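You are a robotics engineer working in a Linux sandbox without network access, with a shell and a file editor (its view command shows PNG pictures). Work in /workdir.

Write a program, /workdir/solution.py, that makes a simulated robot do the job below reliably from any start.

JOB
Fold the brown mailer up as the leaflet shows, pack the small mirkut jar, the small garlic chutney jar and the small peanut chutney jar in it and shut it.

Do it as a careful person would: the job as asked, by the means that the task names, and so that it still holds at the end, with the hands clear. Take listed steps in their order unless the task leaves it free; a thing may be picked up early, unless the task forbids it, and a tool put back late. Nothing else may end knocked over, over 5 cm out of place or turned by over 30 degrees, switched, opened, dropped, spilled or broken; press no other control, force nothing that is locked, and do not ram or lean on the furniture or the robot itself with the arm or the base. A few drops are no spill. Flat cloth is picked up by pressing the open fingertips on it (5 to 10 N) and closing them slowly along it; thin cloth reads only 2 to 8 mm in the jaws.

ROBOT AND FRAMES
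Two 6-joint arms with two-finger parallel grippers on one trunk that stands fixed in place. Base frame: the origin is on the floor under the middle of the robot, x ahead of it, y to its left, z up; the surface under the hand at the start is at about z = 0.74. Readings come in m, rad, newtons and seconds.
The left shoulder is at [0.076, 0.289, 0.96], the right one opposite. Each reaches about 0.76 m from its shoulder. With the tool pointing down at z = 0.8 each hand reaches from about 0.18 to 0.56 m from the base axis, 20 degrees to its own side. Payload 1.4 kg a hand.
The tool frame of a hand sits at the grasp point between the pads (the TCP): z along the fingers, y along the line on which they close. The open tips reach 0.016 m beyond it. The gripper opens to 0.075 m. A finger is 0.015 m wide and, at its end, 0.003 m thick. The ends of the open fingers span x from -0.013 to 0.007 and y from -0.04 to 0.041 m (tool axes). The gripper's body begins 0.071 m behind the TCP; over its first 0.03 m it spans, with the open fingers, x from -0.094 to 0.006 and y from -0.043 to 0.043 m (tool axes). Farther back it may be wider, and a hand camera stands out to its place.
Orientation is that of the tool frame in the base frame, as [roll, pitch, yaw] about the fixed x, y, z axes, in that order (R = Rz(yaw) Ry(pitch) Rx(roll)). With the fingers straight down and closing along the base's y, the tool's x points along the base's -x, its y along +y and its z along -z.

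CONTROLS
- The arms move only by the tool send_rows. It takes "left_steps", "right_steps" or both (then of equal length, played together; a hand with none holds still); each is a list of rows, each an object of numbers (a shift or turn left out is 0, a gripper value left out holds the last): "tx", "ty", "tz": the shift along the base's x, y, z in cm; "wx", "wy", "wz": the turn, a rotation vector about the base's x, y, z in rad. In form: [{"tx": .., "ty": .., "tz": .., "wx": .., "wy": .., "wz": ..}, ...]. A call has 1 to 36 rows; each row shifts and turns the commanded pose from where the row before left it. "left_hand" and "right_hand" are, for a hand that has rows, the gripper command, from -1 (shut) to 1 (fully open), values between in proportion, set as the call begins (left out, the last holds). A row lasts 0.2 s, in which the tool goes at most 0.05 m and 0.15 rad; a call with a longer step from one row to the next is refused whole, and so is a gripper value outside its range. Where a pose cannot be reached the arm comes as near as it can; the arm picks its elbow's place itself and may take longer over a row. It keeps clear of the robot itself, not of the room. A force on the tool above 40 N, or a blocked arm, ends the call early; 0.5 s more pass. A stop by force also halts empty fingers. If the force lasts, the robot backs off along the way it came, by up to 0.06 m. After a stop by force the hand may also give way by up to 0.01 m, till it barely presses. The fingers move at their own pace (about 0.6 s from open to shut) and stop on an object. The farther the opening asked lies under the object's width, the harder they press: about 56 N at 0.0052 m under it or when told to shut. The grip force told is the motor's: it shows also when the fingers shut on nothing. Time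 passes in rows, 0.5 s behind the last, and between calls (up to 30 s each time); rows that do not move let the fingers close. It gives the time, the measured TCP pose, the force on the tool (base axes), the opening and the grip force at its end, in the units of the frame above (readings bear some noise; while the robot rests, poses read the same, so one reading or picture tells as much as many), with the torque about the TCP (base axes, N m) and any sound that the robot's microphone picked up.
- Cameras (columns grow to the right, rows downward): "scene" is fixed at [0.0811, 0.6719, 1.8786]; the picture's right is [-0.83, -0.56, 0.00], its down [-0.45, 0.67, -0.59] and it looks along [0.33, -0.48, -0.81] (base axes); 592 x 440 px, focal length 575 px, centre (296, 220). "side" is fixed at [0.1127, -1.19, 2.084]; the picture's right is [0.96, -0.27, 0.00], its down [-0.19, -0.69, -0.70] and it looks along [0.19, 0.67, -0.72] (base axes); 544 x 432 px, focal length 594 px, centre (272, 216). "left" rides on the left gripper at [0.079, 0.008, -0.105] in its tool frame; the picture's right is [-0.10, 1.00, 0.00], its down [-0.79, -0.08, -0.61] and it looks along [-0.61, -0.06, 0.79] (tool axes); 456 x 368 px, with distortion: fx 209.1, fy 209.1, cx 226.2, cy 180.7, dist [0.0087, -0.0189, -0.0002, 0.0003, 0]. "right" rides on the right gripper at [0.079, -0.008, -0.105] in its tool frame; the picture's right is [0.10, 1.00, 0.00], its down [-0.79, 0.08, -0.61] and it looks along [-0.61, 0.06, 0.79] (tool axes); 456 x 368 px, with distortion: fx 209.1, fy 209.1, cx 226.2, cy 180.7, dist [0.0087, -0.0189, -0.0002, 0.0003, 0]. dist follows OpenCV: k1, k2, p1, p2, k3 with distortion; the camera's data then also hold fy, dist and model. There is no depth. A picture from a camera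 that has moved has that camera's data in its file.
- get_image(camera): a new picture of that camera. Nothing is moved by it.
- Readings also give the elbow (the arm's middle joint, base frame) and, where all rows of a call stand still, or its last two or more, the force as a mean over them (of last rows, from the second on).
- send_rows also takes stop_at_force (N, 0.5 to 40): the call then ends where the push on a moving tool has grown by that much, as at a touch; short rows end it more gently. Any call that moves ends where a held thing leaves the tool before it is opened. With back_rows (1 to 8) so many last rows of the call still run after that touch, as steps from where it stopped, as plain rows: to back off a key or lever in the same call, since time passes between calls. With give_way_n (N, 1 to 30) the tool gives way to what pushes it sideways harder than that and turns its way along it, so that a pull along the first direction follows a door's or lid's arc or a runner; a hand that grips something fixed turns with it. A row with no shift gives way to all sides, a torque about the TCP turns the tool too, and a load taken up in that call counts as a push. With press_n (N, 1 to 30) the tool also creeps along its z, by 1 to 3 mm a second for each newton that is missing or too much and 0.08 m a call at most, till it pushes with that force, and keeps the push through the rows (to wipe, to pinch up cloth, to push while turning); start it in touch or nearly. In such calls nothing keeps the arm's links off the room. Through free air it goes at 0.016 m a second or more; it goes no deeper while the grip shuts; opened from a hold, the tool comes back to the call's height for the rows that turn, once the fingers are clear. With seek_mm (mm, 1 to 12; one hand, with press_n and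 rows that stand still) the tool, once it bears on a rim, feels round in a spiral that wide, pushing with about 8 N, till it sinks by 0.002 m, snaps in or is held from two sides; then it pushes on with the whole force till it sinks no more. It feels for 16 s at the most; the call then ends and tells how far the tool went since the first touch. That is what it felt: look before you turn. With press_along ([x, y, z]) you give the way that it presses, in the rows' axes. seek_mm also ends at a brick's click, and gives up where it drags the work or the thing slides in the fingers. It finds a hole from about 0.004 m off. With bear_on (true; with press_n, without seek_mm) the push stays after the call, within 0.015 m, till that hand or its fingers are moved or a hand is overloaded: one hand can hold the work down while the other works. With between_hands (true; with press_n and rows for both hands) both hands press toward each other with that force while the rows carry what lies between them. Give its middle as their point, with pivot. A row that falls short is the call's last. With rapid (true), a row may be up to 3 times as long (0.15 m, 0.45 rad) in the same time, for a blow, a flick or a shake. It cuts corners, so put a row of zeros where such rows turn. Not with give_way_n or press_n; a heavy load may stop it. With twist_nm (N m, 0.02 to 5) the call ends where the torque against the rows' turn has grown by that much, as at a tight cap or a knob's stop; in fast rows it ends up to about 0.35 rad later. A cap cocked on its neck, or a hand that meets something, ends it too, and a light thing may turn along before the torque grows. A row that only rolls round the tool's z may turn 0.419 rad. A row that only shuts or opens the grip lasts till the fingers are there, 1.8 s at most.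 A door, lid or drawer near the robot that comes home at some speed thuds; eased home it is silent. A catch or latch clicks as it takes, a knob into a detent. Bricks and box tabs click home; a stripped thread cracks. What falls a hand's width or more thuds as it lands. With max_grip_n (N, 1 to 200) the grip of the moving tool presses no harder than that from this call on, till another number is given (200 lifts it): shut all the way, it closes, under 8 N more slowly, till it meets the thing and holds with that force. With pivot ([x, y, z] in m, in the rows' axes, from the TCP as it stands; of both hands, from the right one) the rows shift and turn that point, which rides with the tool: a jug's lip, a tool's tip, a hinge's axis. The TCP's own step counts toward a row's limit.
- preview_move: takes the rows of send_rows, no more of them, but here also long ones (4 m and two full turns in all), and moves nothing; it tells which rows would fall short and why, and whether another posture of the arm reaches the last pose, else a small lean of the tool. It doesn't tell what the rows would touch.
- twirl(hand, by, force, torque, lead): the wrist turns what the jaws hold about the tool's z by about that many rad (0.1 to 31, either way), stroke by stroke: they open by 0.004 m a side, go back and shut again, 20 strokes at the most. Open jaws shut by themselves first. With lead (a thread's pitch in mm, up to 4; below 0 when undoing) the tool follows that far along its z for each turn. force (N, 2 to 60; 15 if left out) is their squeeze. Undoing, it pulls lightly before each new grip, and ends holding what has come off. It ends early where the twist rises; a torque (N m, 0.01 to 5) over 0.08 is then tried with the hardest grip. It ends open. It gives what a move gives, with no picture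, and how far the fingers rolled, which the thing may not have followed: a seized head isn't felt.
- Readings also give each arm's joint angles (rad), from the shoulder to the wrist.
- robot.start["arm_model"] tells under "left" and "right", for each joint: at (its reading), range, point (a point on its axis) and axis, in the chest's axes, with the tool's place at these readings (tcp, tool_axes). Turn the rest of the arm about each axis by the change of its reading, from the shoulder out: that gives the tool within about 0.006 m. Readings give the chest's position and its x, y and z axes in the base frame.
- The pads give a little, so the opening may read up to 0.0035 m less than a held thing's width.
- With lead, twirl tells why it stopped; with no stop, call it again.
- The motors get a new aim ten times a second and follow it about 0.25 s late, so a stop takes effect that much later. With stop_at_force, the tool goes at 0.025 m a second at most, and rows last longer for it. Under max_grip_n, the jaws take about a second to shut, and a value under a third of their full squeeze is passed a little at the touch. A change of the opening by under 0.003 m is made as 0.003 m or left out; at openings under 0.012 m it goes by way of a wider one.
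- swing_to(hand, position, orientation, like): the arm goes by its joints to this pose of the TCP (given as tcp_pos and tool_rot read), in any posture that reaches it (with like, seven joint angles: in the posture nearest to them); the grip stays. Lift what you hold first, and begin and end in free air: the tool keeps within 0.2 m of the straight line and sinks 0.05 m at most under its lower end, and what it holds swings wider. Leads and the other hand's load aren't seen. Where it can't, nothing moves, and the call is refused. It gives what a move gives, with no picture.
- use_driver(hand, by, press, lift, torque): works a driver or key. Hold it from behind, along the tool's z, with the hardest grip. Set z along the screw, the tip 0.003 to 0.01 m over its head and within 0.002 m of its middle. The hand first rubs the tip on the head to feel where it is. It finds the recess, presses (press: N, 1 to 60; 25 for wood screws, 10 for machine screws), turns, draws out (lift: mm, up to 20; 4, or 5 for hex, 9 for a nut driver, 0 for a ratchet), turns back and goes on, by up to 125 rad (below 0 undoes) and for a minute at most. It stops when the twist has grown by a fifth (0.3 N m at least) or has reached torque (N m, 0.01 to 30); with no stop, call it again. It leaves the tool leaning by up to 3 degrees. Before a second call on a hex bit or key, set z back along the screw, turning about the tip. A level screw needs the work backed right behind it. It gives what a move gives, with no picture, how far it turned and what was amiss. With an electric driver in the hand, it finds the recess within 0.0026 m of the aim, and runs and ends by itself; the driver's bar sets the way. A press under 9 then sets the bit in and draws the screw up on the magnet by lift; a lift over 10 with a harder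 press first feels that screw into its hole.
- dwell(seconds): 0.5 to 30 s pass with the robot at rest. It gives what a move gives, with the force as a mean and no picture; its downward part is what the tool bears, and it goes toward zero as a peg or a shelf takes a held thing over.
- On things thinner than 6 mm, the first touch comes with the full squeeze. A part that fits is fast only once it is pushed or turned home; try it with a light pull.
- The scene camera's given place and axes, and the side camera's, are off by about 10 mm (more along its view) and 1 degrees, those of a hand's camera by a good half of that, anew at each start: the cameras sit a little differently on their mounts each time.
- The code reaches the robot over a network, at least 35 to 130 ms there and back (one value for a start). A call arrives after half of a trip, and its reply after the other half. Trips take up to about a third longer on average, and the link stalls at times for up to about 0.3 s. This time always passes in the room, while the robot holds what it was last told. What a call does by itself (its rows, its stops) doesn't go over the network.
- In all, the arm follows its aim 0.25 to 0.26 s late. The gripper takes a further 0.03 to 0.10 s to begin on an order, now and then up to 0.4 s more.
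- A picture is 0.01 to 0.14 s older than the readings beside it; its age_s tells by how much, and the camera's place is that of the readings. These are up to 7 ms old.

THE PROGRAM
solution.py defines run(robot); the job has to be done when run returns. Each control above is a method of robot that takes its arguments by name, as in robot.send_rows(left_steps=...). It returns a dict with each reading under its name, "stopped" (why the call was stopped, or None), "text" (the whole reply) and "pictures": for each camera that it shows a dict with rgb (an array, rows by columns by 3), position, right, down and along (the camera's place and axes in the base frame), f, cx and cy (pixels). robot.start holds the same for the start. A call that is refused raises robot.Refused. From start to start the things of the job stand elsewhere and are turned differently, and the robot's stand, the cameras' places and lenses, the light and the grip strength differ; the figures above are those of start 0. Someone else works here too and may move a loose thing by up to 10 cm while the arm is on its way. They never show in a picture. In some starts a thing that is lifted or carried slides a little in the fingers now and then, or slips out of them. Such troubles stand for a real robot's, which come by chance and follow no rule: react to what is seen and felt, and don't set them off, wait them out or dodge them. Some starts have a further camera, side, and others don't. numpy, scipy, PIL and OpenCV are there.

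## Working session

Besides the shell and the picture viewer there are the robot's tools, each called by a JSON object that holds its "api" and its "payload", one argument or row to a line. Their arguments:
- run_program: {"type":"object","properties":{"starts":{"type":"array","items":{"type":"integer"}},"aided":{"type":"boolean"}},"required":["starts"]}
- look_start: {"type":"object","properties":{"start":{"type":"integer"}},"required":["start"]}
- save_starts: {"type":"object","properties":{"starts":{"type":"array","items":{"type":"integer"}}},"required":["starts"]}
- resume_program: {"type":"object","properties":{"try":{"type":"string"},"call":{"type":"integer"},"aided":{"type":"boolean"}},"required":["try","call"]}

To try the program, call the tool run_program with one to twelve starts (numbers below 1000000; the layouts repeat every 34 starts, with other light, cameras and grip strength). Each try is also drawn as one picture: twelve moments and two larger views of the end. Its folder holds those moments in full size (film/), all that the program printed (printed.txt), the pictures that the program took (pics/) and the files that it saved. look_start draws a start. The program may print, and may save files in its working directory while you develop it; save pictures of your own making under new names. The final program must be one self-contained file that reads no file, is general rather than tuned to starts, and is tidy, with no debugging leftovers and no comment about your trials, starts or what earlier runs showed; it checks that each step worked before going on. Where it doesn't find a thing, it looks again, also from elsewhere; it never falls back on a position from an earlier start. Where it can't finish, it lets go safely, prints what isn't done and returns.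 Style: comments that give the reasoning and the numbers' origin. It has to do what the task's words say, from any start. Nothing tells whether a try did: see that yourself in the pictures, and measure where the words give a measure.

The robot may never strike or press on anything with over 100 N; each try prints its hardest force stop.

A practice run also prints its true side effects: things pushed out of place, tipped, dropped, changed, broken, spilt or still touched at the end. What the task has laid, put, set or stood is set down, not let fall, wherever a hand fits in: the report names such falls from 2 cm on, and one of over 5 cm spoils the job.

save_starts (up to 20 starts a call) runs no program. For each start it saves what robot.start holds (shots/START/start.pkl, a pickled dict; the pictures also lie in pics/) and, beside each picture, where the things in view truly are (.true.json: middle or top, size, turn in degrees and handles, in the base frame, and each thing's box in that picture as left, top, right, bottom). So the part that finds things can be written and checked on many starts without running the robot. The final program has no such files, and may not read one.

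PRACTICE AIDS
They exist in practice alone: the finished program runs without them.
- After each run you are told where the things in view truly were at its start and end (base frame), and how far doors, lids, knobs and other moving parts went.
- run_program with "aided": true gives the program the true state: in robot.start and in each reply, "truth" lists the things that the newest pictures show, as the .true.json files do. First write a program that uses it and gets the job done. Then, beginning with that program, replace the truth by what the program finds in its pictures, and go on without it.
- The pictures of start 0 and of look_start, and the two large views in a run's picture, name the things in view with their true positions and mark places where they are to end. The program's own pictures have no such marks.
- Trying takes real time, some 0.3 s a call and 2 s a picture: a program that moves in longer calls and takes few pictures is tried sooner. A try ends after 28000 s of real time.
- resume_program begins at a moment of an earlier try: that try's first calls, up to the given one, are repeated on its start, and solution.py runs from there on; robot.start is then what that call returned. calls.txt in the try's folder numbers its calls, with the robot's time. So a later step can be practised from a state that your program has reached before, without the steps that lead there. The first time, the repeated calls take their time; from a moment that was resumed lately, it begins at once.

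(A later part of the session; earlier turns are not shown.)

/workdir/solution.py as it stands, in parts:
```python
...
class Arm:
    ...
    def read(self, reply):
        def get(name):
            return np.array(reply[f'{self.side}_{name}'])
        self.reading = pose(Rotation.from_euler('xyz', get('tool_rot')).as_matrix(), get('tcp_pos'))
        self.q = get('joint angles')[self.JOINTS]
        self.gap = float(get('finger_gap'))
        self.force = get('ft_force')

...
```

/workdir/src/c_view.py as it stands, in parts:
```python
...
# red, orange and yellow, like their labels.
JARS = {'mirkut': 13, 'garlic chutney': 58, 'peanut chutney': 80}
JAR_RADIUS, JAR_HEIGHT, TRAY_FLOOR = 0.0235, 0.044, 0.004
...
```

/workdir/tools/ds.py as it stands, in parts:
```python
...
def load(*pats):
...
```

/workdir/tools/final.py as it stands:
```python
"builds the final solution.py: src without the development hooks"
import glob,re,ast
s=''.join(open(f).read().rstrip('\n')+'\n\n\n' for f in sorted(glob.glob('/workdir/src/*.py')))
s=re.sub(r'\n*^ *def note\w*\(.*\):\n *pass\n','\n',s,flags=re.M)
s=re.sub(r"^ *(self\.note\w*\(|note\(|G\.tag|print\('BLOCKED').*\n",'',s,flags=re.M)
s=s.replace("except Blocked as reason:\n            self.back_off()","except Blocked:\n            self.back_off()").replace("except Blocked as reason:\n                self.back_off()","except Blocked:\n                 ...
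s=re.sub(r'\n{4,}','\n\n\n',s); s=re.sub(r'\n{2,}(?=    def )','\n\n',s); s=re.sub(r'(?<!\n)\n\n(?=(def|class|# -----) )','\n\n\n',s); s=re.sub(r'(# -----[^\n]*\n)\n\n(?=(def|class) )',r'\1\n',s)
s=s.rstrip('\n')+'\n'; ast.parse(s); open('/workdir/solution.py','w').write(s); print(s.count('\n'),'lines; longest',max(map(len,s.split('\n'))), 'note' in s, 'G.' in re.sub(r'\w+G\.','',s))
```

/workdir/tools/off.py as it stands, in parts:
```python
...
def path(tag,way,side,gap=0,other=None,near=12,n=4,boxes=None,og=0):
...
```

```bash
cd /workdir && sed -i "s/JARS = {'mirkut': 13,/JARS = {'mirkut': 16,/" src/c_view.py && sed -n 1,108p src/c_view.py && sed -n 132,372p src/c_view.py
```

```text
# ---------------------------------------------------------------- pictures

CELL = 0.005  # maps of the table have x along their rows
GROUND = np.stack(np.broadcast_arrays(np.arange(0, 1.1, CELL)[None], np.arange(-0.7, 0.85, CELL)[:, None], TABLE), -1)


def cells(points):
    return (np.asarray(points)[..., :2] - GROUND[0, 0, :2]) / CELL


def sample(image, uv):
    """Bilinear samples of an image; NaN outside it."""
    grid = uv.reshape(-1, uv.shape[-2], 2).astype('f')
    values = cv2.remap(image, grid[..., 0], grid[..., 1], cv2.INTER_LINEAR,
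                       borderMode=cv2.BORDER_CONSTANT, borderValue=(np.nan,) * 3)
    return values.reshape(uv.shape[:-1] + image.shape[2:])


def given_pose(picture):
    axes = np.column_stack([picture['right'], picture['down'], picture['along']])
    return pose(Rotation.from_matrix(axes).as_matrix(), picture['position'])


def peak(response, positions, width):
    """Strength and sub-sample position of each row's highest peak."""
    top = response.max(1)
    near = np.abs(np.arange(response.shape[1]) - response.argmax(1)[:, None]) < width
    weight = np.maximum(response - 0.5 * top[:, None], 0) * near
    return top, (weight * positions).sum(1) / (weight.sum(1) + 1e-9)


# Hues are log(red / green) and log(blue / green), which a change of light hardly alters.
TABLE_HUE, CARD_HUE, GREY_HUE = (-0.19, -0.17), (0.19, -0.30), (0, 0)


def hues_of(rgb):
    """The hues of a picture's well-exposed pixels, and their green."""
    pixels = np.log(rgb[::3, ::3].reshape(-1, 3) + 3)
    pixels = pixels[(pixels.min(1) > np.log(35)) & (pixels.max(1) < np.log(240))]
    return pixels[:, ::2] - pixels[:, 1:2], np.exp(pixels[:, 1])


def colour_cast(picture):
    """A camera's cast shifts all hues alike: it is the shift that puts most pixels on the known hues."""
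    hues, step = hues_of(cv2.GaussianBlur(picture['rgb'].astype('f'), (0, 0), 0.6))[0], 0.01
    counts = cv2.GaussianBlur(np.histogram2d(*hues.T, bins=[np.arange(-0.605, 0.61, step)] * 2)[0], (0, 0), 1.5)
    casts = np.arange(-18, 19)
    votes = sum(weight * np.sqrt(counts[np.ix_(casts + 60 + round(r / step), casts + 60 + round(b / step))])
                for (r, b), weight in ((TABLE_HUE, 1), (CARD_HUE, 1), (GREY_HUE, 0.3)))
    return casts[list(np.unravel_index(votes.argmax(), votes.shape))] * step


def balanced(rgb, cast):
    """The picture without the cast, at the brightness that gives the table a green of 100."""
    hues, greens = hues_of(rgb)
    table = np.linalg.norm(hues - cast - TABLE_HUE, axis=1) < 0.05
    level = np.percentile(greens[table], 65) if table.sum() > 100 else 100
    return rgb * (100 / level / np.exp([cast[0], 0, cast[1]])).astype('f')


class View:
    """A picture, freed of cast and distortion, with the best known pose of its camera."""

    def __init__(self, picture, T, cast):
        self.T = T
        self.K = np.array([[picture['f'], 0, picture['cx']], [0, picture.get('fy', picture['f']), picture['cy']], [0, 0, 1]])
        rgb = cv2.GaussianBlur(picture['rgb'].astype('f'), (0, 0), 0.6)
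        if 'dist' in picture:
            maps = cv2.initUndistortRectifyMap(self.K, np.array(picture['dist'], float), None, self.K,
                                               rgb.shape[1::-1], cv2.CV_32FC1)
            rgb = cv2.remap(rgb, *maps, cv2.INTER_LINEAR, borderMode=cv2.BORDER_REPLICATE)
        self.rgb = balanced(rgb, cast)
        red, green, _ = cv2.split(self.rgb)
        # Red less green over brightness hardly depends on the light: about +0.07 on the
        # card, -0.065 on the table, +0.02 on the tray and 0 on the robot.
        self.warmth = (red - green) / (self.rgb.sum(-1) + 15)

    def card(self):
        """1 on card, below 0 on what is clearly something else, 0 on the dark robot, which may hide either."""
        # Floor, wall, leaflet and tray. The blur between card and table has their colour, but is thinner.
        pale = (np.abs(cv2.blur(self.warmth, (3, 3)) - 0.015) < 0.03) & (self.rgb.max(-1) > 85)
        pale = cv2.morphologyEx(pale.astype('u1'), cv2.MORPH_OPEN, np.ones((5, 5))) > 0
        red, green, blue = cv2.split(np.log(cv2.blur(self.rgb, (3, 3)) + 3))
        yellow = 2 * green - red - blue  # 0.1 or more on card, about 0 on wood and the floor
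        brown = ramp(self.warmth, 0.02, 0.055) * (1.5 * ramp(yellow, -0.02, 0.06) - 0.5)
        return np.where(pale, -0.8, brown - self.green()).astype('f')

    def robot(self):
        """The dark, colourless hands, and 3 px round them."""
        low, high = cv2.blur(self.rgb, (3, 3)).min(-1), cv2.blur(self.rgb, (3, 3)).max(-1)
        dark = ((high < 70) & (high - low < 0.16 * high + 2)).astype('u1')
        return cv2.dilate(cv2.morphologyEx(dark, cv2.MORPH_OPEN, np.ones((5, 5))), np.ones((9, 9))) > 0

    def green(self):
        return ramp(self.warmth, -0.014, -0.049).astype('f')

    def tray(self):
        """1 on the pale tray, -1 on the table, 0 on the dark fingers and the jars, which may hide either."""
        pale = ramp(self.rgb.min(-1), 70, 95) * ramp(self.warmth, 0.06, 0.04)
        return (pale * (1 - self.green()) - self.green() * ramp(self.rgb.max(-1), 40, 55)).astype('f')

    def lid(self, colour):
        """1 where a pixel has the hue of this jar's lid, 0 elsewhere."""
        red, green, blue = cv2.split(np.log(self.rgb + 3))
        # Glare moves a hue straight toward grey. Wood, the strongest other hue, lies 0.55 from grey.
        direction = np.degrees(np.arctan2(green - blue, red - green))
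        return (ramp(np.abs(direction - colour), 13, 8) * ramp(np.hypot(green - blue, red - green), 0.6, 0.8)).astype('f')

    def across(self, points, tangents, outward, T=None):
        """Pixels of edge points, and unit pixel normals that point to the outward side."""
        uv = self.project(points, T)
        t = self.project(points + 1e-4 * tangents, T) - uv
        n = np.c_[t[:, 1], -t[:, 0]] / (np.linalg.norm(t, axis=1)[:, None] + 1e-12)
        return uv, n * np.sign(((self.project(points + 1e-4 * outward, T) - uv) * n).sum(1))[:, None]


def search_blank(view, yaws=range(-180, 180, 4)):
    """Pose of the flat blank in one picture and the share of it that matched.

    The picture is drawn as a map of the table, and the die-cut is slid over that map:
    it should cover card, with table all round it.
    """
    half = 66  # 0.33 m either way holds the blank and its margin
    warmth = view.chart(view.warmth)
    card = (ramp(warmth, 0.03, 0.055) * ramp(warmth, 0.14, 0.11)).astype('f')  # redder is wood
    table = ramp(warmth, -0.015, -0.045).astype('f')
    best = (-np.inf, None)
    for yaw in yaws:
        inside = np.zeros((2 * half + 1,) * 2, 'f')
        for panel in PANELS.values():
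            corners = (panel.outline @ turn(Z, yaw).T)[:, :2] / CELL + half
            cv2.fillPoly(inside, [np.round(corners * 16).astype('i')], 1, shift=4)
        margin = cv2.dilate(inside, np.ones((9, 9))) - inside
        score = (cv2.filter2D(card, -1, inside - 1.5 * margin, borderType=cv2.BORDER_CONSTANT)
                 + cv2.filter2D(table, -1, margin - 1.5 * inside, borderType=cv2.BORDER_CONSTANT))
        score /= inside.sum() + margin.sum()
        j, i = np.unravel_index(score.argmax(), score.shape)
        if score[j, i] > best[0]:
            best = (score[j, i], on_table(*GROUND[j, i, :2], yaw))
    return best[1], best[0]


def sight_blank(view, box, T, reaches=(12, 8, 5, 3, 3)):
    """Camera pose from the flat blank's outline, beginning at T.

    Returns the pose and the square root of its information matrix, or None if too
    little of the outline fits. reaches: how many pixels each round searches.
    """
    points, normals = apply(box, EDGE_POINTS), EDGE_NORMALS @ box[:3, :3].T
    # A near edge ends at the card's underside, a far edge at its upper side.
    points[:, 2] -= CARD / 2 * np.sign(((T[:3, 3] - points) * normals).sum(1))
    first, slack = T, np.diag(1 / np.r_[[0.02] * 3, [0.06] * 3] ** 2)
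    for reach in reaches:
        uv, n = view.across(points, np.cross(Z, normals), normals, T)
        s = np.arange(-reach - 3, reach + 3.1, 0.5)
        v = sample(view.warmth, uv[:, None] + s[:, None] * n[:, None])
        step = np.where((v[:, :-12] > 0.035) & (v[:, 12:] < -0.025), v[:, 4:-8] - v[:, 8:-4], 0)
        strength, shift = peak(np.nan_to_num(step), s[6:-6], 5)
        ok = strength > 0.025
        if ok.sum() < 70:
            return None
        found = uv + shift[:, None] * n
        for _ in range(4):
            def misses(x):
                return ((view.project(points[ok], nudged(T, x)) - found[ok]) * n[ok]).sum(1)
            r = misses(np.zeros(6))
            J, w = jacobian(misses, np.zeros(6), r), 1 / (1 + (5 * r / reach) ** 2)
            information = J.T @ (J * w[:, None]) + slack
            T = nudged(T, -np.linalg.solve(information, J.T @ (w * r) + slack @ offset(T, first)))
    if np.mean(np.abs(r) < 1) < 0.75:
        return None
    # Edges are good to about 0.6 px; the joints' play adds some 0.3 mm and 2 mrad.
    spread = 0.36 * np.linalg.inv(information) + np.diag(np.r_[[3e-4] * 3, [2e-3] * 3] ** 2)
    return T, np.linalg.cholesky(np.linalg.inv(spread)).T


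def finger_outline():
    """Points, tangents and outward directions of the open fingers' outline (tool frame),
    as the hand's camera sees it: up the pad's slanted edge, over the tip, down the back."""
    corners = np.array([mm(-38.1, 0, -30), mm(-5.9, 0, 16), mm(7.3, 0, 16),
                        mm(7.3, 2.7, 16), mm(7.3, 7.4, -11), mm(7.3, 16.9, -34)]) + MAX_GAP / 2 * Y
    rows = []
    for s in (1, -1):
        c = corners * [1, s, 1]
        for a, b, n, out in zip(c, c[1:], (12, 3, 2, 8, 12), (-s * Y, -s * Y, Z, s * Y, s * Y)):
            rows += [(a + t * (b - a), unit(b - a), out) for t in np.linspace(0, 1, n + 2)[1:-1]]
    return [np.array(column) for column in zip(*rows)]


def sight_fingers(views, mount):
    """The camera's pose on the tool, from the dark open fingers in its own pictures.

    The mean of several pictures blurs all but the fingers. mount is the given pose,
    which is good to about 5 mm and half a degree.
    """
    view = views[0]
    points, tangents, outward = finger_outline()
    light = np.log(np.mean([v.rgb for v in views], 0).max(-1) + 10)
    soft = cv2.GaussianBlur(light, (0, 0), 1.0)
    shifts = np.stack(np.meshgrid(*[np.arange(-27, 28, 1.5)] * 2), -1).reshape(-1, 1, 2)
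    best = (-np.inf, None)
    for closer in np.arange(-0.015, 0.016, 0.003):
        uv, n = view.across(points, tangents, outward, mount @ pose(p=closer * Z))
        contrast = sample(soft, shifts + uv + 2.5 * n) - sample(soft, shifts + uv - 2.5 * n)
        score = np.nansum(np.clip(contrast, -0.3, 0.4), 1)
        if score.max() > best[0]:
            sideways = -shifts[score.argmax(), 0] * (0.125 - closer) / view.K[0, 0]  # fingers at 0.125 m
            best = (score.max(), np.r_[mount[:3, :3] @ np.r_[sideways, closer], 0, 0, 0])
    x = best[1]
    for reach in (5, 3, 2):
        uv, n = view.across(points, tangents, outward, nudged(mount, x))
        s = np.arange(-reach - 1, reach + 1.1, 0.25)
        v = np.exp(sample(light, uv[:, None] + s[:, None] * n[:, None]))
        strength, shift = peak(np.nan_to_num((v[:, 8:] - v[:, :-8]) / v.mean(1)[:, None]), s[4:-4], 6)
        found, ok = uv + shift[:, None] * n, strength > 0.15
        x = least_squares(lambda x: np.r_[((view.project(points, nudged(mount, x)) - found) * n).sum(1) * ok / 0.4,
                                          x / np.r_[[0.005] * 3, [0.008] * 3]],
                          x, loss='soft_l1', x_scale=1e-3).x
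    return nudged(mount, x)



def climb(score, x, steps, rounds=5):
    """The nearest peak of score(x) and its height, by steps along the axes that halve each round."""
    x, best = np.array(x, float), score(x)
    for size in 0.5 ** np.arange(rounds):
        for _ in range(8):
            begin = x
            for step in [*np.diag(steps) * size, *np.diag(steps) * -size, None]:
                step = x - begin if step is None else step  # last, go on along the ridge just found
                while step.any() and (value := score(x + step)) > best:
                    x, best = x + step, value
            if x is begin:
                break
    return x, best


def cover(views, masks, polygons):
    """The sum of the masks over the pixels that these polygons cover."""
    return sum(cv2.sumElems(cv2.copyTo(mask, view.draw(polygons)))[0] for view, mask in zip(views, masks))


def fit_outline(score, guesses):
    """The pose on the table with the highest score, sought round some guesses."""
    def value(x):
        return score(on_table(*x))

    def best(starts):
        return climb(value, max(starts, key=value), [0.016, 0.016, 6], 6)
    guesses = [np.r_[T[:2, 3], yaw_of(T)] for T in guesses]
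    near = best(guesses)
    # Someone may have moved the thing by 0.1 m; that has to fit clearly better.
    far = best([near[0] + (x, y, 0) for x in np.linspace(-0.1, 0.1, 7) for y in np.linspace(-0.1, 0.1, 7)])
    return on_table(*(far if far[1] > near[1] + 0.05 * abs(near[1]) else near)[0])


def fit_mailer(views, guesses, angles):
    """The mailer's pose from its outline."""
    masks, panels = [view.card() for view in views], faces(np.eye(4), angles)
    return fit_outline(lambda T: cover(views, masks, [apply(T, panel) for panel in panels]), guesses)


class Match:
    """How well a folded mailer matches some views, in pixels: it should cover card and
    nothing else, and the picture should change across those of its borders that are in sight."""
    EDGE, HALF, BASE = 4, 0.025, 0.45

    def __init__(self, views):
        self.views, self.masks, self.changes = views, [view.card() for view in views], []
        for view in views:
            light = np.log(view.rgb + 10)
            gx, gy = (cv2.Sobel(light, -1, *order, scale=1 / 8) for order in ((1, 0), (0, 1)))
            change = cv2.GaussianBlur(np.dstack([(a * b).mean(-1) for a, b in ((gx, gx), (gx, gy), (gy, gy))]), (0, 0), 1.0)
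            self.changes.append(np.where(view.robot()[..., None], np.float32('nan'), change))

    def __call__(self, box, angles):
        frames = box @ np.array(list(fold(angles).values()))
        polygons = [apply(frame, panel.outline) for frame, panel in zip(frames, PANELS.values())]
        score = cover(self.views, self.masks, polygons)
        bends = np.abs([angles[name] for name in PANELS])[BORDERS.owners]
        weights = np.where(BORDERS.creases, ramp(bends, 20, 70), 1)
        used = weights > 0
        owners, weights = BORDERS.owners[used], weights[used]
        points = np.einsum('nij,nj->ni', frames[owners, :3, :3], BORDERS.points[used]) + frames[owners, :3, 3]
        pieces = np.einsum('nij,nj->ni', frames[owners, :3, :3], BORDERS.pieces[used])
        flat = (points - frames[:, None, :3, 3]) @ frames[:, :3, :3] - CARD / 2 * Z  # in each panel's own frame
        for view, change in zip(self.views, self.changes):
            eye = (view.T[:3, 3] - frames[:, None, :3, 3]) @ frames[:, :3, :3] - CARD / 2 * Z
            # A panel hides what lies over 2 mm behind its middle plane.
            k, n = np.nonzero(flat[..., 2] * np.sign(eye[..., 2]) < -0.002)
            a, b = flat[k, n], eye[k, 0]
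            seen = np.ones(len(points), bool)
            seen[n[panel_at(a + (b - a) * (a[:, 2:] / (a - b)[:, 2:])) == k]] = False
            uv = view.project(points[seen])
            du, dv = (view.project(points[seen] + pieces[seen]) - uv).T
            length = np.hypot(du, dv) + 1e-6
            across = np.sqrt(np.abs((sample(change, uv[None])[0] * np.c_[dv * dv, -2 * du * dv, du * du]).sum(1))) / length
            score += self.EDGE * np.nansum(weights[seen] * length * (across / (across + self.HALF) - self.BASE))
        return score


def fit_folds(views, guesses, angles, expected):
    """The mailer's pose and the angles of its creases after a step.

    guesses: of its pose; angles: as they were before; expected: the angles that the step should have changed.
    Other creases that are still flat (0) or locked (90) are taken to have stayed so.
    """
    match = Match(views)
    names = [name for name in PANELS if name in expected or angles[name] not in (0, 90)]
    # The fourth figure after x, y and yaw is a height, which takes up the arms' sag.
    likely = np.array([0] + [(angles | expected)[name] for name in names], float)
    slack = np.array([0.004] + [40 if name in expected else 2 if name == 'lid' else 6 for name in names])
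    # A tilt of the bottom is tried such that the front and back walls keep their directions.
    moves = np.eye(len(likely))
    if 'bottom' in names:
        moves[1, 1:] += [{'back': 1, 'front': -1}.get(name, 0) for name in names]

    def state(x):
        return on_table(*x[:3]), angles | dict(zip(names, (x[3:] @ moves)[1:]))

    def score(x):
        box, found = state(x)
        if not 0 <= found['bottom'] <= max(found['back'], 0) + 1:  # nothing reaches under the table
            return -np.inf
        return match(pose(p=x[3] * Z) @ box, found) - 25 * np.log1p(((x[3:] @ moves - likely) / slack) ** 2).sum()
    steps, results = np.r_[0.008, 0.008, 2, 0.004, [6] * len(names)], []
    for box, begin in product(guesses, (angles | expected, angles)[:1 + bool(expected)]):
        x = np.r_[box[:2, 3], yaw_of(box), np.linalg.solve(moves.T, [0] + [begin[name] for name in names])]
        x, _ = climb(score, x, np.r_[2 * steps[:3], np.zeros(len(likely))], 3)
        for name in [*expected] * 2:
            trials = np.tile(x, (35, 1))
            trials[1:, 4 + names.index(name)] = np.arange(-20, 116, 4)
            x = max(trials, key=score)
        results.append(climb(score, x, steps, 4))
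    return state(max(results, key=lambda result: result[1])[0])


# ---------------------------------------------------------------- jars and tray

# The jars in the order of the task, each with the direction of its lid's hue from grey:
# red, orange and yellow, like their labels.
JARS = {'mirkut': 16, 'garlic chutney': 58, 'peanut chutney': 80}
JAR_RADIUS, JAR_HEIGHT, TRAY_FLOOR = 0.0235, 0.044, 0.004
RING = np.array([(*cs(angle), 0) for angle in range(0, 360, 20)])
TRAY_RIM = np.array([mm(sx * 123, sy * 48, 14) + mm(*cs(angle + start), 0) * 12
                     for sx, sy, start in ((1, 1, 0), (-1, 1, 90), (-1, -1, 180), (1, -1, 270))
                     for angle in (0, 30, 60, 90)])
```

```bash
cd /workdir && cat src/e_setup.py
```

```text
# ---------------------------------------------------------------- calibration

def sign(arm):
    return 1 if arm.side == 'left' else -1


def parked(arm):
    """A high pose beside the work, clear of the other arm."""
    return hand((0.27, sign(arm) * 0.46, 0.97), heading=sign(arm) * 25)


def park(rig, *arms):
    rig.swing({arm: parked(arm) for arm in arms or rig.arms.values()}, hold=1, gaps=dict.fromkeys(arms, MAX_GAP))


def find_blank(rig):
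    """The flat blank's pose, to within some centimetres."""
    def best(cameras):
        return max((search_blank(rig.look(camera)) for camera in cameras), key=lambda found: found[1])
    box, share = best([*rig.fixed, 'left'])
    for y in (0.3, 0.05, 0.5):
        if share > 0.55:
            break
        rig.swing({rig.left: hand((0.32, y, 0.97), 0, 12), rig.right: parked(rig.right)}, hold=2)
        box, share = max((box, share), best([*rig.fixed, 'left']), key=lambda found: found[1])
    if share < 0.4:
        raise Unfinished('the flat mailer is not to be seen')
    return box


def viewpoints(arm, box):
    """Poses from which the hand's camera sees most of the blank, with every joint in
    a different place each time, so that their errors can be told apart."""
    s, shoulder = sign(arm), arm.pivots[0]
    middle = apply(box, mm(30, 0, 0))
    bearing = np.clip(arm.bearing(middle), -50, 50)  # farther round, the arm would meet the trunk
    far = np.clip(np.linalg.norm((middle - shoulder)[:2]), 0.33, 0.47)
    for swing, radius, height, heading, lean, spin in (
            (0, far - 0.06, 0.17, 0, 0, 0), (22, far, 0.10, -70, 15, 0), (12, far + 0.03, 0.09, -30, 35, 70),
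            (-3, far + 0.05, 0.10, 0, 25, -60), (-14, far - 0.03, 0.12, 30, 15, 20), (5, far - 0.12, 0.11, -10, 10, 0)):
        point = np.r_[shoulder[:2] + radius * np.array(cs(bearing + s * swing)), TABLE + height]
        yield hand(point, bearing + s * heading, lean, s * spin)


def sight(rig, arm, box, T):
    """Add a sighting of the blank from the tool pose T to the arm's; returns the picture, or None."""
    try:
        rig.swing({arm: T}, hold=2, gaps={arm: MAX_GAP})
    except Blocked:
        return None
    view = rig.look(arm.side)
    seen, _ = search_blank(view, yaw_of(box) + np.arange(-12, 13, 3))
    sighting = sight_blank(view, box, box @ inverse(seen) @ view.T)
    if sighting is None:
        return None
    view.T = sighting[0]
    arm.sightings.append((arm.reading, arm.q, *sighting))
    arm.calibrate()
    return view


def calibrate(rig, box):
    """Bring both arms into one frame by the flat blank, which lies near `box`.

    Returns the blank's pose in that frame and the hands' pictures, or None.
    """
    park(rig)
    views = []
    for arm in rig.arms.values():
        arm.sightings = []
        own = [view for T in viewpoints(arm, box) if arm.ease(T) > 0 and (view := sight(rig, arm, box, T))]
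        park(rig, arm)
        if len(own) < 4:
            return None
        arm.mount = sight_fingers(own, arm.mount)
        views += own
    # The first arm looks once more. If the blank has been moved meanwhile, its sightings disagree.
    stayed = any(sight(rig, rig.left, box, T) for T in viewpoints(rig.left, box) if rig.left.ease(T) > 0)
    park(rig, rig.left)
    if not stayed or max(arm.calibrate() for arm in rig.arms.values()) > 0.0065:
        return None
    # What the errors of both feet have in common is an error of `box`.
    feet = np.array([apply(arm.foot(arm.errors), arm.pivots[0]) for arm in rig.arms.values()])
    given = np.array([arm.pivots[0] for arm in rig.arms.values()])
    across = feet[0] - feet[1]
    shift = pose(p=(given - feet).mean(0) * [1, 1, 0]) @ about(feet.mean(0), exp(Z * np.arctan2(across[0], across[1])))
    for arm in rig.arms.values():
        arm.sightings = [(reading, q, shift @ seen, weight) for reading, q, seen, weight in arm.sightings]
        arm.calibrate()
    for view in views:
        view.T = shift @ view.T
    return shift @ box, views


# ---------------------------------------------------------------- making room

def paint(polygons):
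    """The cells of the map that these polygons cover."""
    canvas = np.zeros(GROUND.shape[:2], 'u1')
    for polygon in polygons:
        cv2.fillPoly(canvas, [(16 * cells(polygon) + 0.5).astype('i')], 1, shift=4)
    return canvas > 0


def distances(free):
    """For each cell, how far it lies inside the free area (below 0: outside)."""
    inside, outside = (cv2.distanceTransform(m.astype('u1'), cv2.DIST_L2, 5) for m in (free, ~free))
    return (inside - outside) * np.float32(CELL)


def clearance(room, poses, points):
    return np.nan_to_num(sample(room, cells([apply(T, points) for T in poses])), nan=-1).min()


def apart(A, B):
    """The distance between two poses on the table; a radian counts as 0.15 m, the reach of a flap."""
    step = offset(A, B)
    return np.linalg.norm(step[:2]) + 0.15 * abs(step[5])


def stations(way, step=0.03):
    """Poses along a way, `step` apart at most."""
    poses = [way[0]]
    for A, B in zip(way, way[1:]):
        n = int(apart(A, B) / step) + 1
        poses += [blend(A, B, (k + 1) / n) for k in range(n)]
    return poses


# Where both hands reach the folds, as x, y and yaw: the best place, and the least and the most
# that will do. Up to the ears the mailer may lie nearer; later the arms would meet the deck.
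EARLY = (0.39, 0.12, 4), (0.335, 0.07, -2), (0.432, 0.145, 13)
LATE = (0.42, 0.12, 3), (0.403, 0.085, -4), (0.438, 0.148, 10)
# What the right hand sweeps low over the table beside the mailer, with 20 mm to spare for its drift.
WORK_AREA = np.array([mm(x, y, 0) for x, y in ((-220, 0), (-220, -315), (60, -315), (130, -270), (130, -175), (310, -175), (310, 0))])


class Table:
    """The free part of the table, as the hands' cameras have seen it."""

    def __init__(self, views, box, tray):
        greens = [cv2.morphologyEx((view.chart(view.green()) > 0.6).astype('u1'), cv2.MORPH_OPEN, np.ones((3, 3))) for view in views]
        free = np.any(greens, 0) | paint(faces(box, {}) + [apply(tray, TRAY_RIM * 1.1)])
        self.free = cv2.morphologyEx(free.astype('u1'), cv2.MORPH_CLOSE, np.ones((7, 7))) > 0
        # The front edge is where the green begins. From the robot's side of it a camera also sees the
        # table's green flank, and the nearest reading may be a stray one.
        begins = sorted(GROUND[0, np.argmax(green.sum(0) > 20), 0] for view, green in zip(views, greens)
                        if view.T[0, 3] > 0.25 and green.sum(0).max() > 20)
        self.edge = begins[:2][-1] + CELL / 2
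        # The blank may hang over the front edge, as far as the robot's deck. The table
        # next to the robot is bare, also where no picture shows it.
        x, y = GROUND[..., 0], GROUND[..., 1]
        self.room = distances(self.free | (x > 0.14) & (x < max(0.4, self.edge + 0.05)) & (y > -0.3))

    def work_place(self, window, flat=False):
        """The window's best place, as near as the table's edge and the leaflet allow."""
        x, y, yaw = window[0]
        x = max(x, self.edge + 0.08)
        if flat:  # the fingertip that lifts the blank's front edge must not meet the table's edge instead
            x = min(max(x, self.edge + 0.16), self.edge + 0.08, key=lambda choice: abs(choice - x))
        while window is EARLY and x > 0.345 and clearance(self.room, [on_table(x, y, yaw)], EDGE_POINTS) < 0.008:
            x -= 0.005
        return on_table(x, y, yaw)

    def blank_way(self, box, goal, tray=None):
        """The way for the flat blank, straight or by one detour, that keeps clearest."""
        room = self.room if tray is None else np.minimum(self.room, distances(~paint([apply(tray, TRAY_RIM)])))
        ways = [[box, goal]] + [[box, on_table(*blend(box, goal, t)[:2, 3] + [dx, 0], yaw_of(blend(box, goal, u))), goal]
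                                for t in (0, 0.5, 1) for u in (0, 0.5, 1) for dx in (0, -0.025, 0.025)]
        return max(ways, key=lambda way: min(clearance(room, stations(way), EDGE_POINTS[::3]), 0.008)
                   - 0.02 * sum(map(apart, way, way[1:])) - 0.001 * len(way))

    def tray_place(self, tray, way, foot):
        """The nearest place for the tray where it is out of the way of the blank and the hands,
        and its jars are in easy reach of the arm whose foot is given."""
        blank = [paint(faces(T, {})) for T in stations(way)]
        table, before = distances(self.free), distances(~blank[0])
        after = np.minimum(distances(~np.any(blank, 0)) - 0.015, distances(~paint([apply(way[-1], WORK_AREA)])))
        rim = np.linspace(TRAY_RIM, np.roll(TRAY_RIM, 1, 0), 4).reshape(-1, 3)
        ends = np.array([mm(82, 0, 0), mm(-82, 0, 0)])
        least = min(0.005, clearance(np.minimum(table, before), [tray], rim))
        steps = np.arange(-0.24, 0.241, 0.015)
        moves = np.stack(np.meshgrid(steps, steps, np.arange(-90, 91, 10)), -1).reshape(-1, 3)
        moves = moves[np.argsort(np.hypot(*moves.T[:2]) + 0.002 * np.abs(moves[:, 2]))]
        for slack in (0, 0.012, 0.025, 0.05):  # on a crowded table, give up the margins bit by bit
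            for dx, dy, dyaw in moves:
                T = on_table(tray[0, 3] + dx, tray[1, 3] + dy, yaw_of(tray) + dyaw)
                jars = apply(T, ends)
                # A jar has to go into the box at a lean under 28 degrees, with which an arm reaches 0.55 m.
                if (jars[:, 0].min() > min(0.32, apply(tray, ends)[:, 0].min() - 1e-3) - slack
                        and np.linalg.norm((jars - foot)[:, :2], axis=1).max() < 0.54 + slack / 4
                        and clearance(after, [T], rim) > -slack and clearance(table, [T], rim) >= least - slack / 2
                        and clearance(np.minimum(table, before), stations([tray, T]), rim) > least - 0.005 - slack / 2):
                    return T
        raise Unfinished('there is no room to fold the mailer')


# ---------------------------------------------------------------- sliding things

class Handle:
    """How a thing is taken to slide it: tool poses in its frame, the best first, the
    opening on the way there, the opening that holds it, and the push down on it (N)."""

    def __init__(self, grips, open_gap, gap, press):
        self.grips, self.open_gap, self.gap, self.press = grips, open_gap, gap, press

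    def choose(self, arms, way, allowed):
        """The arm and the allowed grip that serve best for the whole way, or None."""
        best, choice = 0.03, None
        for rank, grip in enumerate(self.grips):
            for arm in arms if allowed(grip) else ():
                worst = 0.35 - 0.15 * rank / len(self.grips)  # more room in the joints than that is no gain
                for T in [raised(way[0], 70), raised(way[-1], 70), *stations(way, 0.12)]:
                    if worst > best:
                        worst = min(worst, arm.ease(T @ grip))
                if worst > best:
                    best, choice = worst, (arm, grip)
        return choice


# Fingertips slip on card as easily as card does on the table, so their corners go into
# the two slots beside one crease, 5.5 mm wide and 36 to 84 mm apart, and spread there.
SLOTS = Handle([hand(mm(0, s * 91.7 - np.sign(heading), 0.6), heading, lean, at=mm(7.3, 0, 16))
                for lean in (30, 22, 38) for s in (1, -1) for heading in (90, -90)], 0.058, MAX_GAP, 6)
# The tray is pinched by its rim, best at a long side, where the friction's lever is short.
RIM = Handle([on_table(0, 0, yaw) @ pose(p=-TABLE * Z) @ hand(mm(x, y, 5), heading, lean, side=side, at=mm(7.3, 0, 16))
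              for x, y, yaws in ((0, 58.5, (0, 180)), (41, 58.5, (0, 180)), (-41, 58.5, (0, 180)), (0, 133.5, (90, -90)))
              for side in (0, 12, -12) for lean in (10, 25, 40) for yaw in yaws for heading in (0, 180)], 0.026, 0, 1)


def drag(rig, arm, handle, path):
    rig.move({arm: raised(path[0], 16)}, speed=0.08)
    rig.settle(arm, within=0.001)
    rig.move({arm: path[0]}, speed=0.04)
    arm.load = np.r_[arm.load[:2], -handle.press]
    rig.move({arm: path[0]}, speed=0.04, hold=1)
    note('down', arm)
    rig.grip({arm: handle.gap}, max_grip_n=45, hold=4)
    note('held', arm)
    if arm.gap < 0.001:
        raise Blocked('the fingers have shut on nothing')
    for T in path[1:] + path[-1:] * 2:  # friction holds the soft arm back, so take up its load as it goes
        rig.move({arm: T}, speed=0.07)
        arm.load = np.r_[np.clip(arm.effort[:2], -7, 7), -handle.press]
        note('drag', arm)
    # The wrist is soft about the fingers' axis: turn on by what it has given.
    rig.move({arm: nudged(path[-1], np.r_[np.zeros(5), offset(path[-1], arm.tool)[5]])}, speed=0.05, hold=1)
    end, arm.load = arm.tool, np.zeros(3)
    rig.move({arm: end}, speed=0.05)
    rig.move({arm: [end, raised(end, 70)]}, speed=0.1, hold=1, gaps={arm: handle.open_gap})


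def note(tag, *arms):
    pass
```

```bash
cd /workdir && python3 tools/final.py && awk 'length>128{print FILENAME":"FNR": "length": "$0}' src/*.py; python3 - <<'E'
import ast,re
s=open('/workdir/solution.py').read(); t=ast.parse(s)
names=[n.name for n in ast.walk(t) if isinstance(n,(ast.FunctionDef,ast.ClassDef))]+[x.id for n in t.body if isinstance(n,ast.Assign) for tg in n.targets for x in ast.walk(tg) if isinstance(x,ast.Name)]
print('unused',[n for n in set(names) if len(re.findall(r'\b'+n+r'\b',s))<2 and not n.startswith('__')])
for c in [t]+[n for n in t.body if isinstance(n,ast.ClassDef)]:
    print(getattr(c,'name','top'),[f.name for f in c.body if isinstance(f,(ast.FunctionDef,ast.ClassDef)) and not ast.get_docstring(f) and f.end_lineno-f.lineno>3 and not f.name.startswith('__')])
for f in ast.walk(t):
    if isinstance(f,ast.FunctionDef):
        st={n.id for n in ast.walk(f) if isinstance(n,ast.Name) and isinstance(n.ctx,ast.Store)}|{a.arg for a in f.args.args}
        ld={n.id for n in ast.walk(f) if isinstance(n,ast.Name) and isinstance(n.ctx,ast.Load)}
        if st-ld-{'_','self'}: print('unused locals',f.name,st-ld-{'_','self'})
E
python3 -m pyflakes solution.py 2>&1 | head
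```

```text
2227 lines; longest 143 False False
src/e_setup.py:135: 134: WORK_AREA = np.array([mm(x, y, 0) for x, y in ((-220, 0), (-220, -315), (60, -315), (130, -270), (130, -175), (310, -175), (310, 0))])
src/e_setup.py:142: 133:         greens = [cv2.morphologyEx((view.chart(view.green()) > 0.6).astype('u1'), cv2.MORPH_OPEN, np.ones((3, 3))) for view in views]
src/f_fold.py:33: 132:         self.rig.swing({arm: self.home(arm) for arm in self.rig.arms.values()}, gaps=dict.fromkeys(self.rig.arms.values(), MAX_GAP))
src/f_fold.py:206: 130:         rig.move({worker: [ear(100, 58, 44, 28, 10), ear(70, 58, 44, 28, 25), self.at((10, s * 170, 110), -s * 58, 35, -s * 20)]})
src/f_fold.py:287: 133:         rig.swing({holder: self.hover(hold), worker: self.at((0, s * 225, 160), 0, 25, 0, -s * 10)}, gaps={holder: 0, worker: 0.062})
src/f_fold.py:315: 135:             path = [inner(*step) for step in ((max(225, reach + 25), 150, 0, 0, 5, 24, 0), (max(225, reach + 25), low, 0, 0, 5, 24, 0),
src/f_fold.py:317: 130:                                               (120, 108, 1, 0, 8, 36, 20), (75, 108, 3, 1, 8), (54, 90, 3, 3, 5), (52, 72, 2, 4))]
src/f_fold.py:324: 143:             path = [raised(outer(begin, 0, 42, 22), 40), outer(begin, 0, 42, 22), outer(begin + 15, 2, 42), outer(90, 4, 40), outer(90, 4, 15)]
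src/f_fold.py:327: 142:         rig.move({worker: [inner(53, 50, 1, 3, gap=50), inner(55, 38, 1, 2, gap=50)]}, speed=0.05, gaps={worker: 0.05}, max_grip_n=50, hold=1)
src/f_fold.py:354: 129:                     rig.move({worker: [astride(24, 1, 93), astride(32, 5)]}, speed=0.03, gaps={worker: 0}, max_grip_n=10, hold=2)
src/f_fold.py:425: 133:                     rig.move({arm: [pose(p=(outside - arm.tool)[2, 3] * Z) @ arm.tool, raised(grasp, 85), grasp]}, speed=0.1, hold=2)
src/f_fold.py:451: 133:         rig.move({arm: [raised(hold, 30), self.at((-50, sign(arm) * 105, 110), 0, 42), self.at((-50, sign(arm) * 190, 140), 0, 42)]})
src/g_job.py:23: 129:         for point, heading, lean in (((0.27, -0.27, 0.98), 0, 0), ((0.42, -0.42, 0.95), 50, 10), ((0.45, -0.12, 0.95), -60, 15)):
src/g_job.py:111: 129:         self.slide(self.rig.arms.values(), wall, lambda box: [box, goal], self.box, self.fit_outline, self.locate_outline, 0.015)
src/g_job.py:156: 132:             self.box, angles = fit_folds(self.views, [before, outline][:1 + (apart(before, outline) > 0.04)], self.angles, expected)
unused []
top ['Panel', 'cut_panels', 'drag']
Unfinished []
Blocked []
Panel []
Borders []
View []
Match []
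Arm ['read']
Rig ['look', 'take']
Table []
Handle []
Steps ['leave_side']
Job ['calibrate', 'locate_tray', 'slide_tray', 'look_from_home', 'fold_up', 'pack', 'close_up', 'put_tray_back', 'do']
python3.13: No module named pyflakes
```

```bash
cd /workdir; ls runs/090_start59 | grep -v '^look_\|^mark_' | head -20; grep -rl -i "someone" runs/*/*.txt runs/*/*.json 2>/dev/null | head
```

```text
calls.txt
film
film.png
free.png
pics
printed.txt
snap_00_loc.pkl
snap_01_raise_front.pkl
snap_02_set_front.pkl
snap_03_raise_back.pkl
snap_04_fold_back_ear.pkl
snap_05_fold_front_ear.pkl
snap_06_fold_back_ear.pkl
snap_07_fold_front_ear.pkl
snap_08_recentre.pkl
snap_09_lift_side.pkl
snap_10_square_up.pkl
snap_11_fold_side.pkl
snap_12_lift_side.pkl
snap_13_fold_side.pkl
```

```bash
cd /workdir && cat > tools/jumps.py <<'E'
import glob,pickle,sys,os,numpy as np
for run in sorted(sum((glob.glob(f'/workdir/runs/{r}_*') for r in sys.argv[1:]),[])):
    marks=sorted((os.path.getmtime(f),f.split('mark_')[1][:-4]) for f in glob.glob(run+'/mark_*')); last={}; out=[]
    for f in sorted(glob.glob(run+'/look_*')):
        seen=pickle.load(open(f,'rb'))[2]; t=os.path.getmtime(f); step=([m for tt,m in marks if tt<=t] or ['setup'])[-1]
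        for k,v in seen.items():
            if k.startswith('brown mailer ') : continue
            c=np.array(v['centre'][:2])
            if k in last and np.linalg.norm(c-last[k])>(.04 if 'mailer' in k else .015): out.append(f"{step}#{f.split('look_')[1][:3]}:{k.replace('small ','').replace(' chutney','')}{((c-last[k])*1e3).round().astype(int).tolist()}")
            last[k]=c
    print(run[-11:],' '.join(o for o in out if not ((o.startswith('setup') or o.startswith('closed')) and ' jar[' in o) and not (o.startswith('pack_jar') and ' jar[' in o and abs(int(o.split(', ')[1][:-1]))>150))[:330])
E
python3 tools/jumps.py 076 082 083 088 090
```

```text
076_start47 setup#021:jar tray[28, -102] setup#023:brown mailer[-25, -66] closed#108:jar tray[-29, 101]
076_start48 setup#021:jar tray[147, -94] setup#023:brown mailer[20, -96] pack_jar_g#081:garlic jar[-45, 20] pack_jar_g2#085:mirkut jar[9, 18] pack_jar_g4#107:garlic jar[-9, -13] pack_jar_g4#139:peanut jar[-145, 90] pack_jar_g4#139:jar tray[-147, 90]
076_start51 setup#021:jar tray[-159, -15] setup#023:brown mailer[-59, -13] closed#099:jar tray[158, 19]
076_start55 setup#021:brown mailer[-15, 129]
076_start57 setup#021:jar tray[4, -99] setup#023:brown mailer[9, -84] setup#026:brown mailer[-10, -62] raise_front4#056:mirkut jar[35, 90] raise_front4#056:garlic jar[-2, 96] raise_front4#056:peanut jar[-38, 101] raise_front4#056:jar tray[-2, 96]
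076_start63 setup#021:jar tray[-10, -119] raise_front4#056:brown mailer[2, 61] raise_front4#056:mirkut jar[39, 151] raise_front4#056:garlic jar[12, 119] raise_front4#056:peanut jar[-14, 85] raise_front4#056:jar tray[12, 119]
082_start36 setup#021:jar tray[14, -53] setup#023:brown mailer[-50, 14] setup#026:brown mailer[-49, 18] lift_side_r#058:brown mailer[42, -2] closed#104:jar tray[-11, 48]
082_start38 setup#021:jar tray[2, -73] setup#023:brown mailer[-51, -48] setup#026:brown mailer[-49, -42] closed#100:jar tray[1, 74]
082_start39 setup#021:jar tray[1, -85] closed#094:jar tray[2, 84]
082_start41 setup#021:jar tray[23, -114] setup#023:brown mailer[-82, -100] closed#097:jar tray[-19, 114]
082_start57 setup#037:jar tray[30, -68] setup#039:brown mailer[-32, -148] closed#124:jar tray[-29, 66]
082_start63 setup#021:jar tray[-10, -117] setup#026:brown mailer[-50, -40] lift_side_r#061:brown mailer[46, -4] closed#097:jar tray[12, 115]
083_start40 setup#021:jar tray[-71, 3] setup#032:brown mailer[-17, -39] lift_side_r#070:brown mailer[44, 0] closed#128:jar tray[68, -3]
083_start42 setup#021:brown mailer[-90, 42]
083_start43 setup#021:jar tray[16, -85] pack_jar_p#063:peanut jar[-6, -47] stand_up_p#072:peanut jar[-150, 159] fold_tuck#088:mirkut jar[21, -1] fold_tuck#088:garlic jar[16, -2] closed#098:jar tray[-19, 83]
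083_start45 setup#021:jar tray[122, -28] setup#023:brown mailer[-94, -99] lift_side_r#070:brown mailer[47, -2] shut2#106:peanut jar[17, 0] shut2#110:mirkut jar[26, 4] shut2#110:garlic jar[31, 3] shut2#110:peanut jar[36, 4] shut2#112:mirkut jar[22, 3] shut2#112:garlic jar[19, 2] shut2#112:peanut jar[17, 0] shut2#115:mirkut jar[17, 0] shut2#1
083_start50 
083_start52 setup#021:jar tray[-3, -160] setup#023:brown mailer[32, -105] closed#107:jar tray[5, 165]
083_start61 setup#021:jar tray[23, -71] setup#023:brown mailer[-68, -95] lift_side_r#075:brown mailer[42, -6] closed#111:jar tray[-22, 68]
083_start62 setup#021:jar tray[43, -139] setup#023:brown mailer[24, -185] closed#086:jar tray[-39, 141]
088_start34 setup#021:jar tray[21, -99] fold_tuck#061:mirkut jar[12, 10] fold_wing_r2#069:brown mailer[-49, 22] fold_wing_r2#069:mirkut jar[-49, 20] fold_wing_r2#069:garlic jar[-44, 20] fold_wing_r2#069:peanut jar[-36, 22] fold_wing_r3#074:mirkut jar[44, -21] fold_wing_r3#074:garlic jar[34, -22] fold_wing_r3#074:peanut jar[23, -23] closed#0
088_start46 setup#021:jar tray[17, -73] setup#023:brown mailer[-6, -41] closed#105:jar tray[-15, 77]
088_start53 
088_start54 setup#021:jar tray[2, -28] setup#023:brown mailer[27, -46] closed#089:jar tray[1, 25]
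088_start56 setup#021:jar tray[-69, 0] setup#023:brown mailer[-45, -46] closed#094:jar tray[73, 3]
088_start58 setup#021:jar tray[-57, 0] closed#093:jar tray[54, -1]
090_start59 setup#021:brown mailer[-70, 53] lift_side_r#056:brown mailer[47, -3]
090_start60 setup#021:jar tray[2, -24] set_front#043:brown mailer[-43, 2] closed#096:jar tray[1, 24]
090_start64 setup#021:jar tray[-25, -127] setup#023:brown mailer[-10, -139] set_front#043:brown mailer[-41, 0] pack_jar_m2#090:garlic jar[31, 132] pack_jar_m2#090:peanut jar[24, 104] pack_jar_m2#090:jar tray[31, 131]
090_start65 setup#021:jar tray[-18, -146] setup#023:brown mailer[-20, -183] closed#091:jar tray[21, 147]
090_start67 setup#021:jar tray[103, -20] setup#023:brown mailer[-25, -114] closed#091:jar tray[-95, 24]
```

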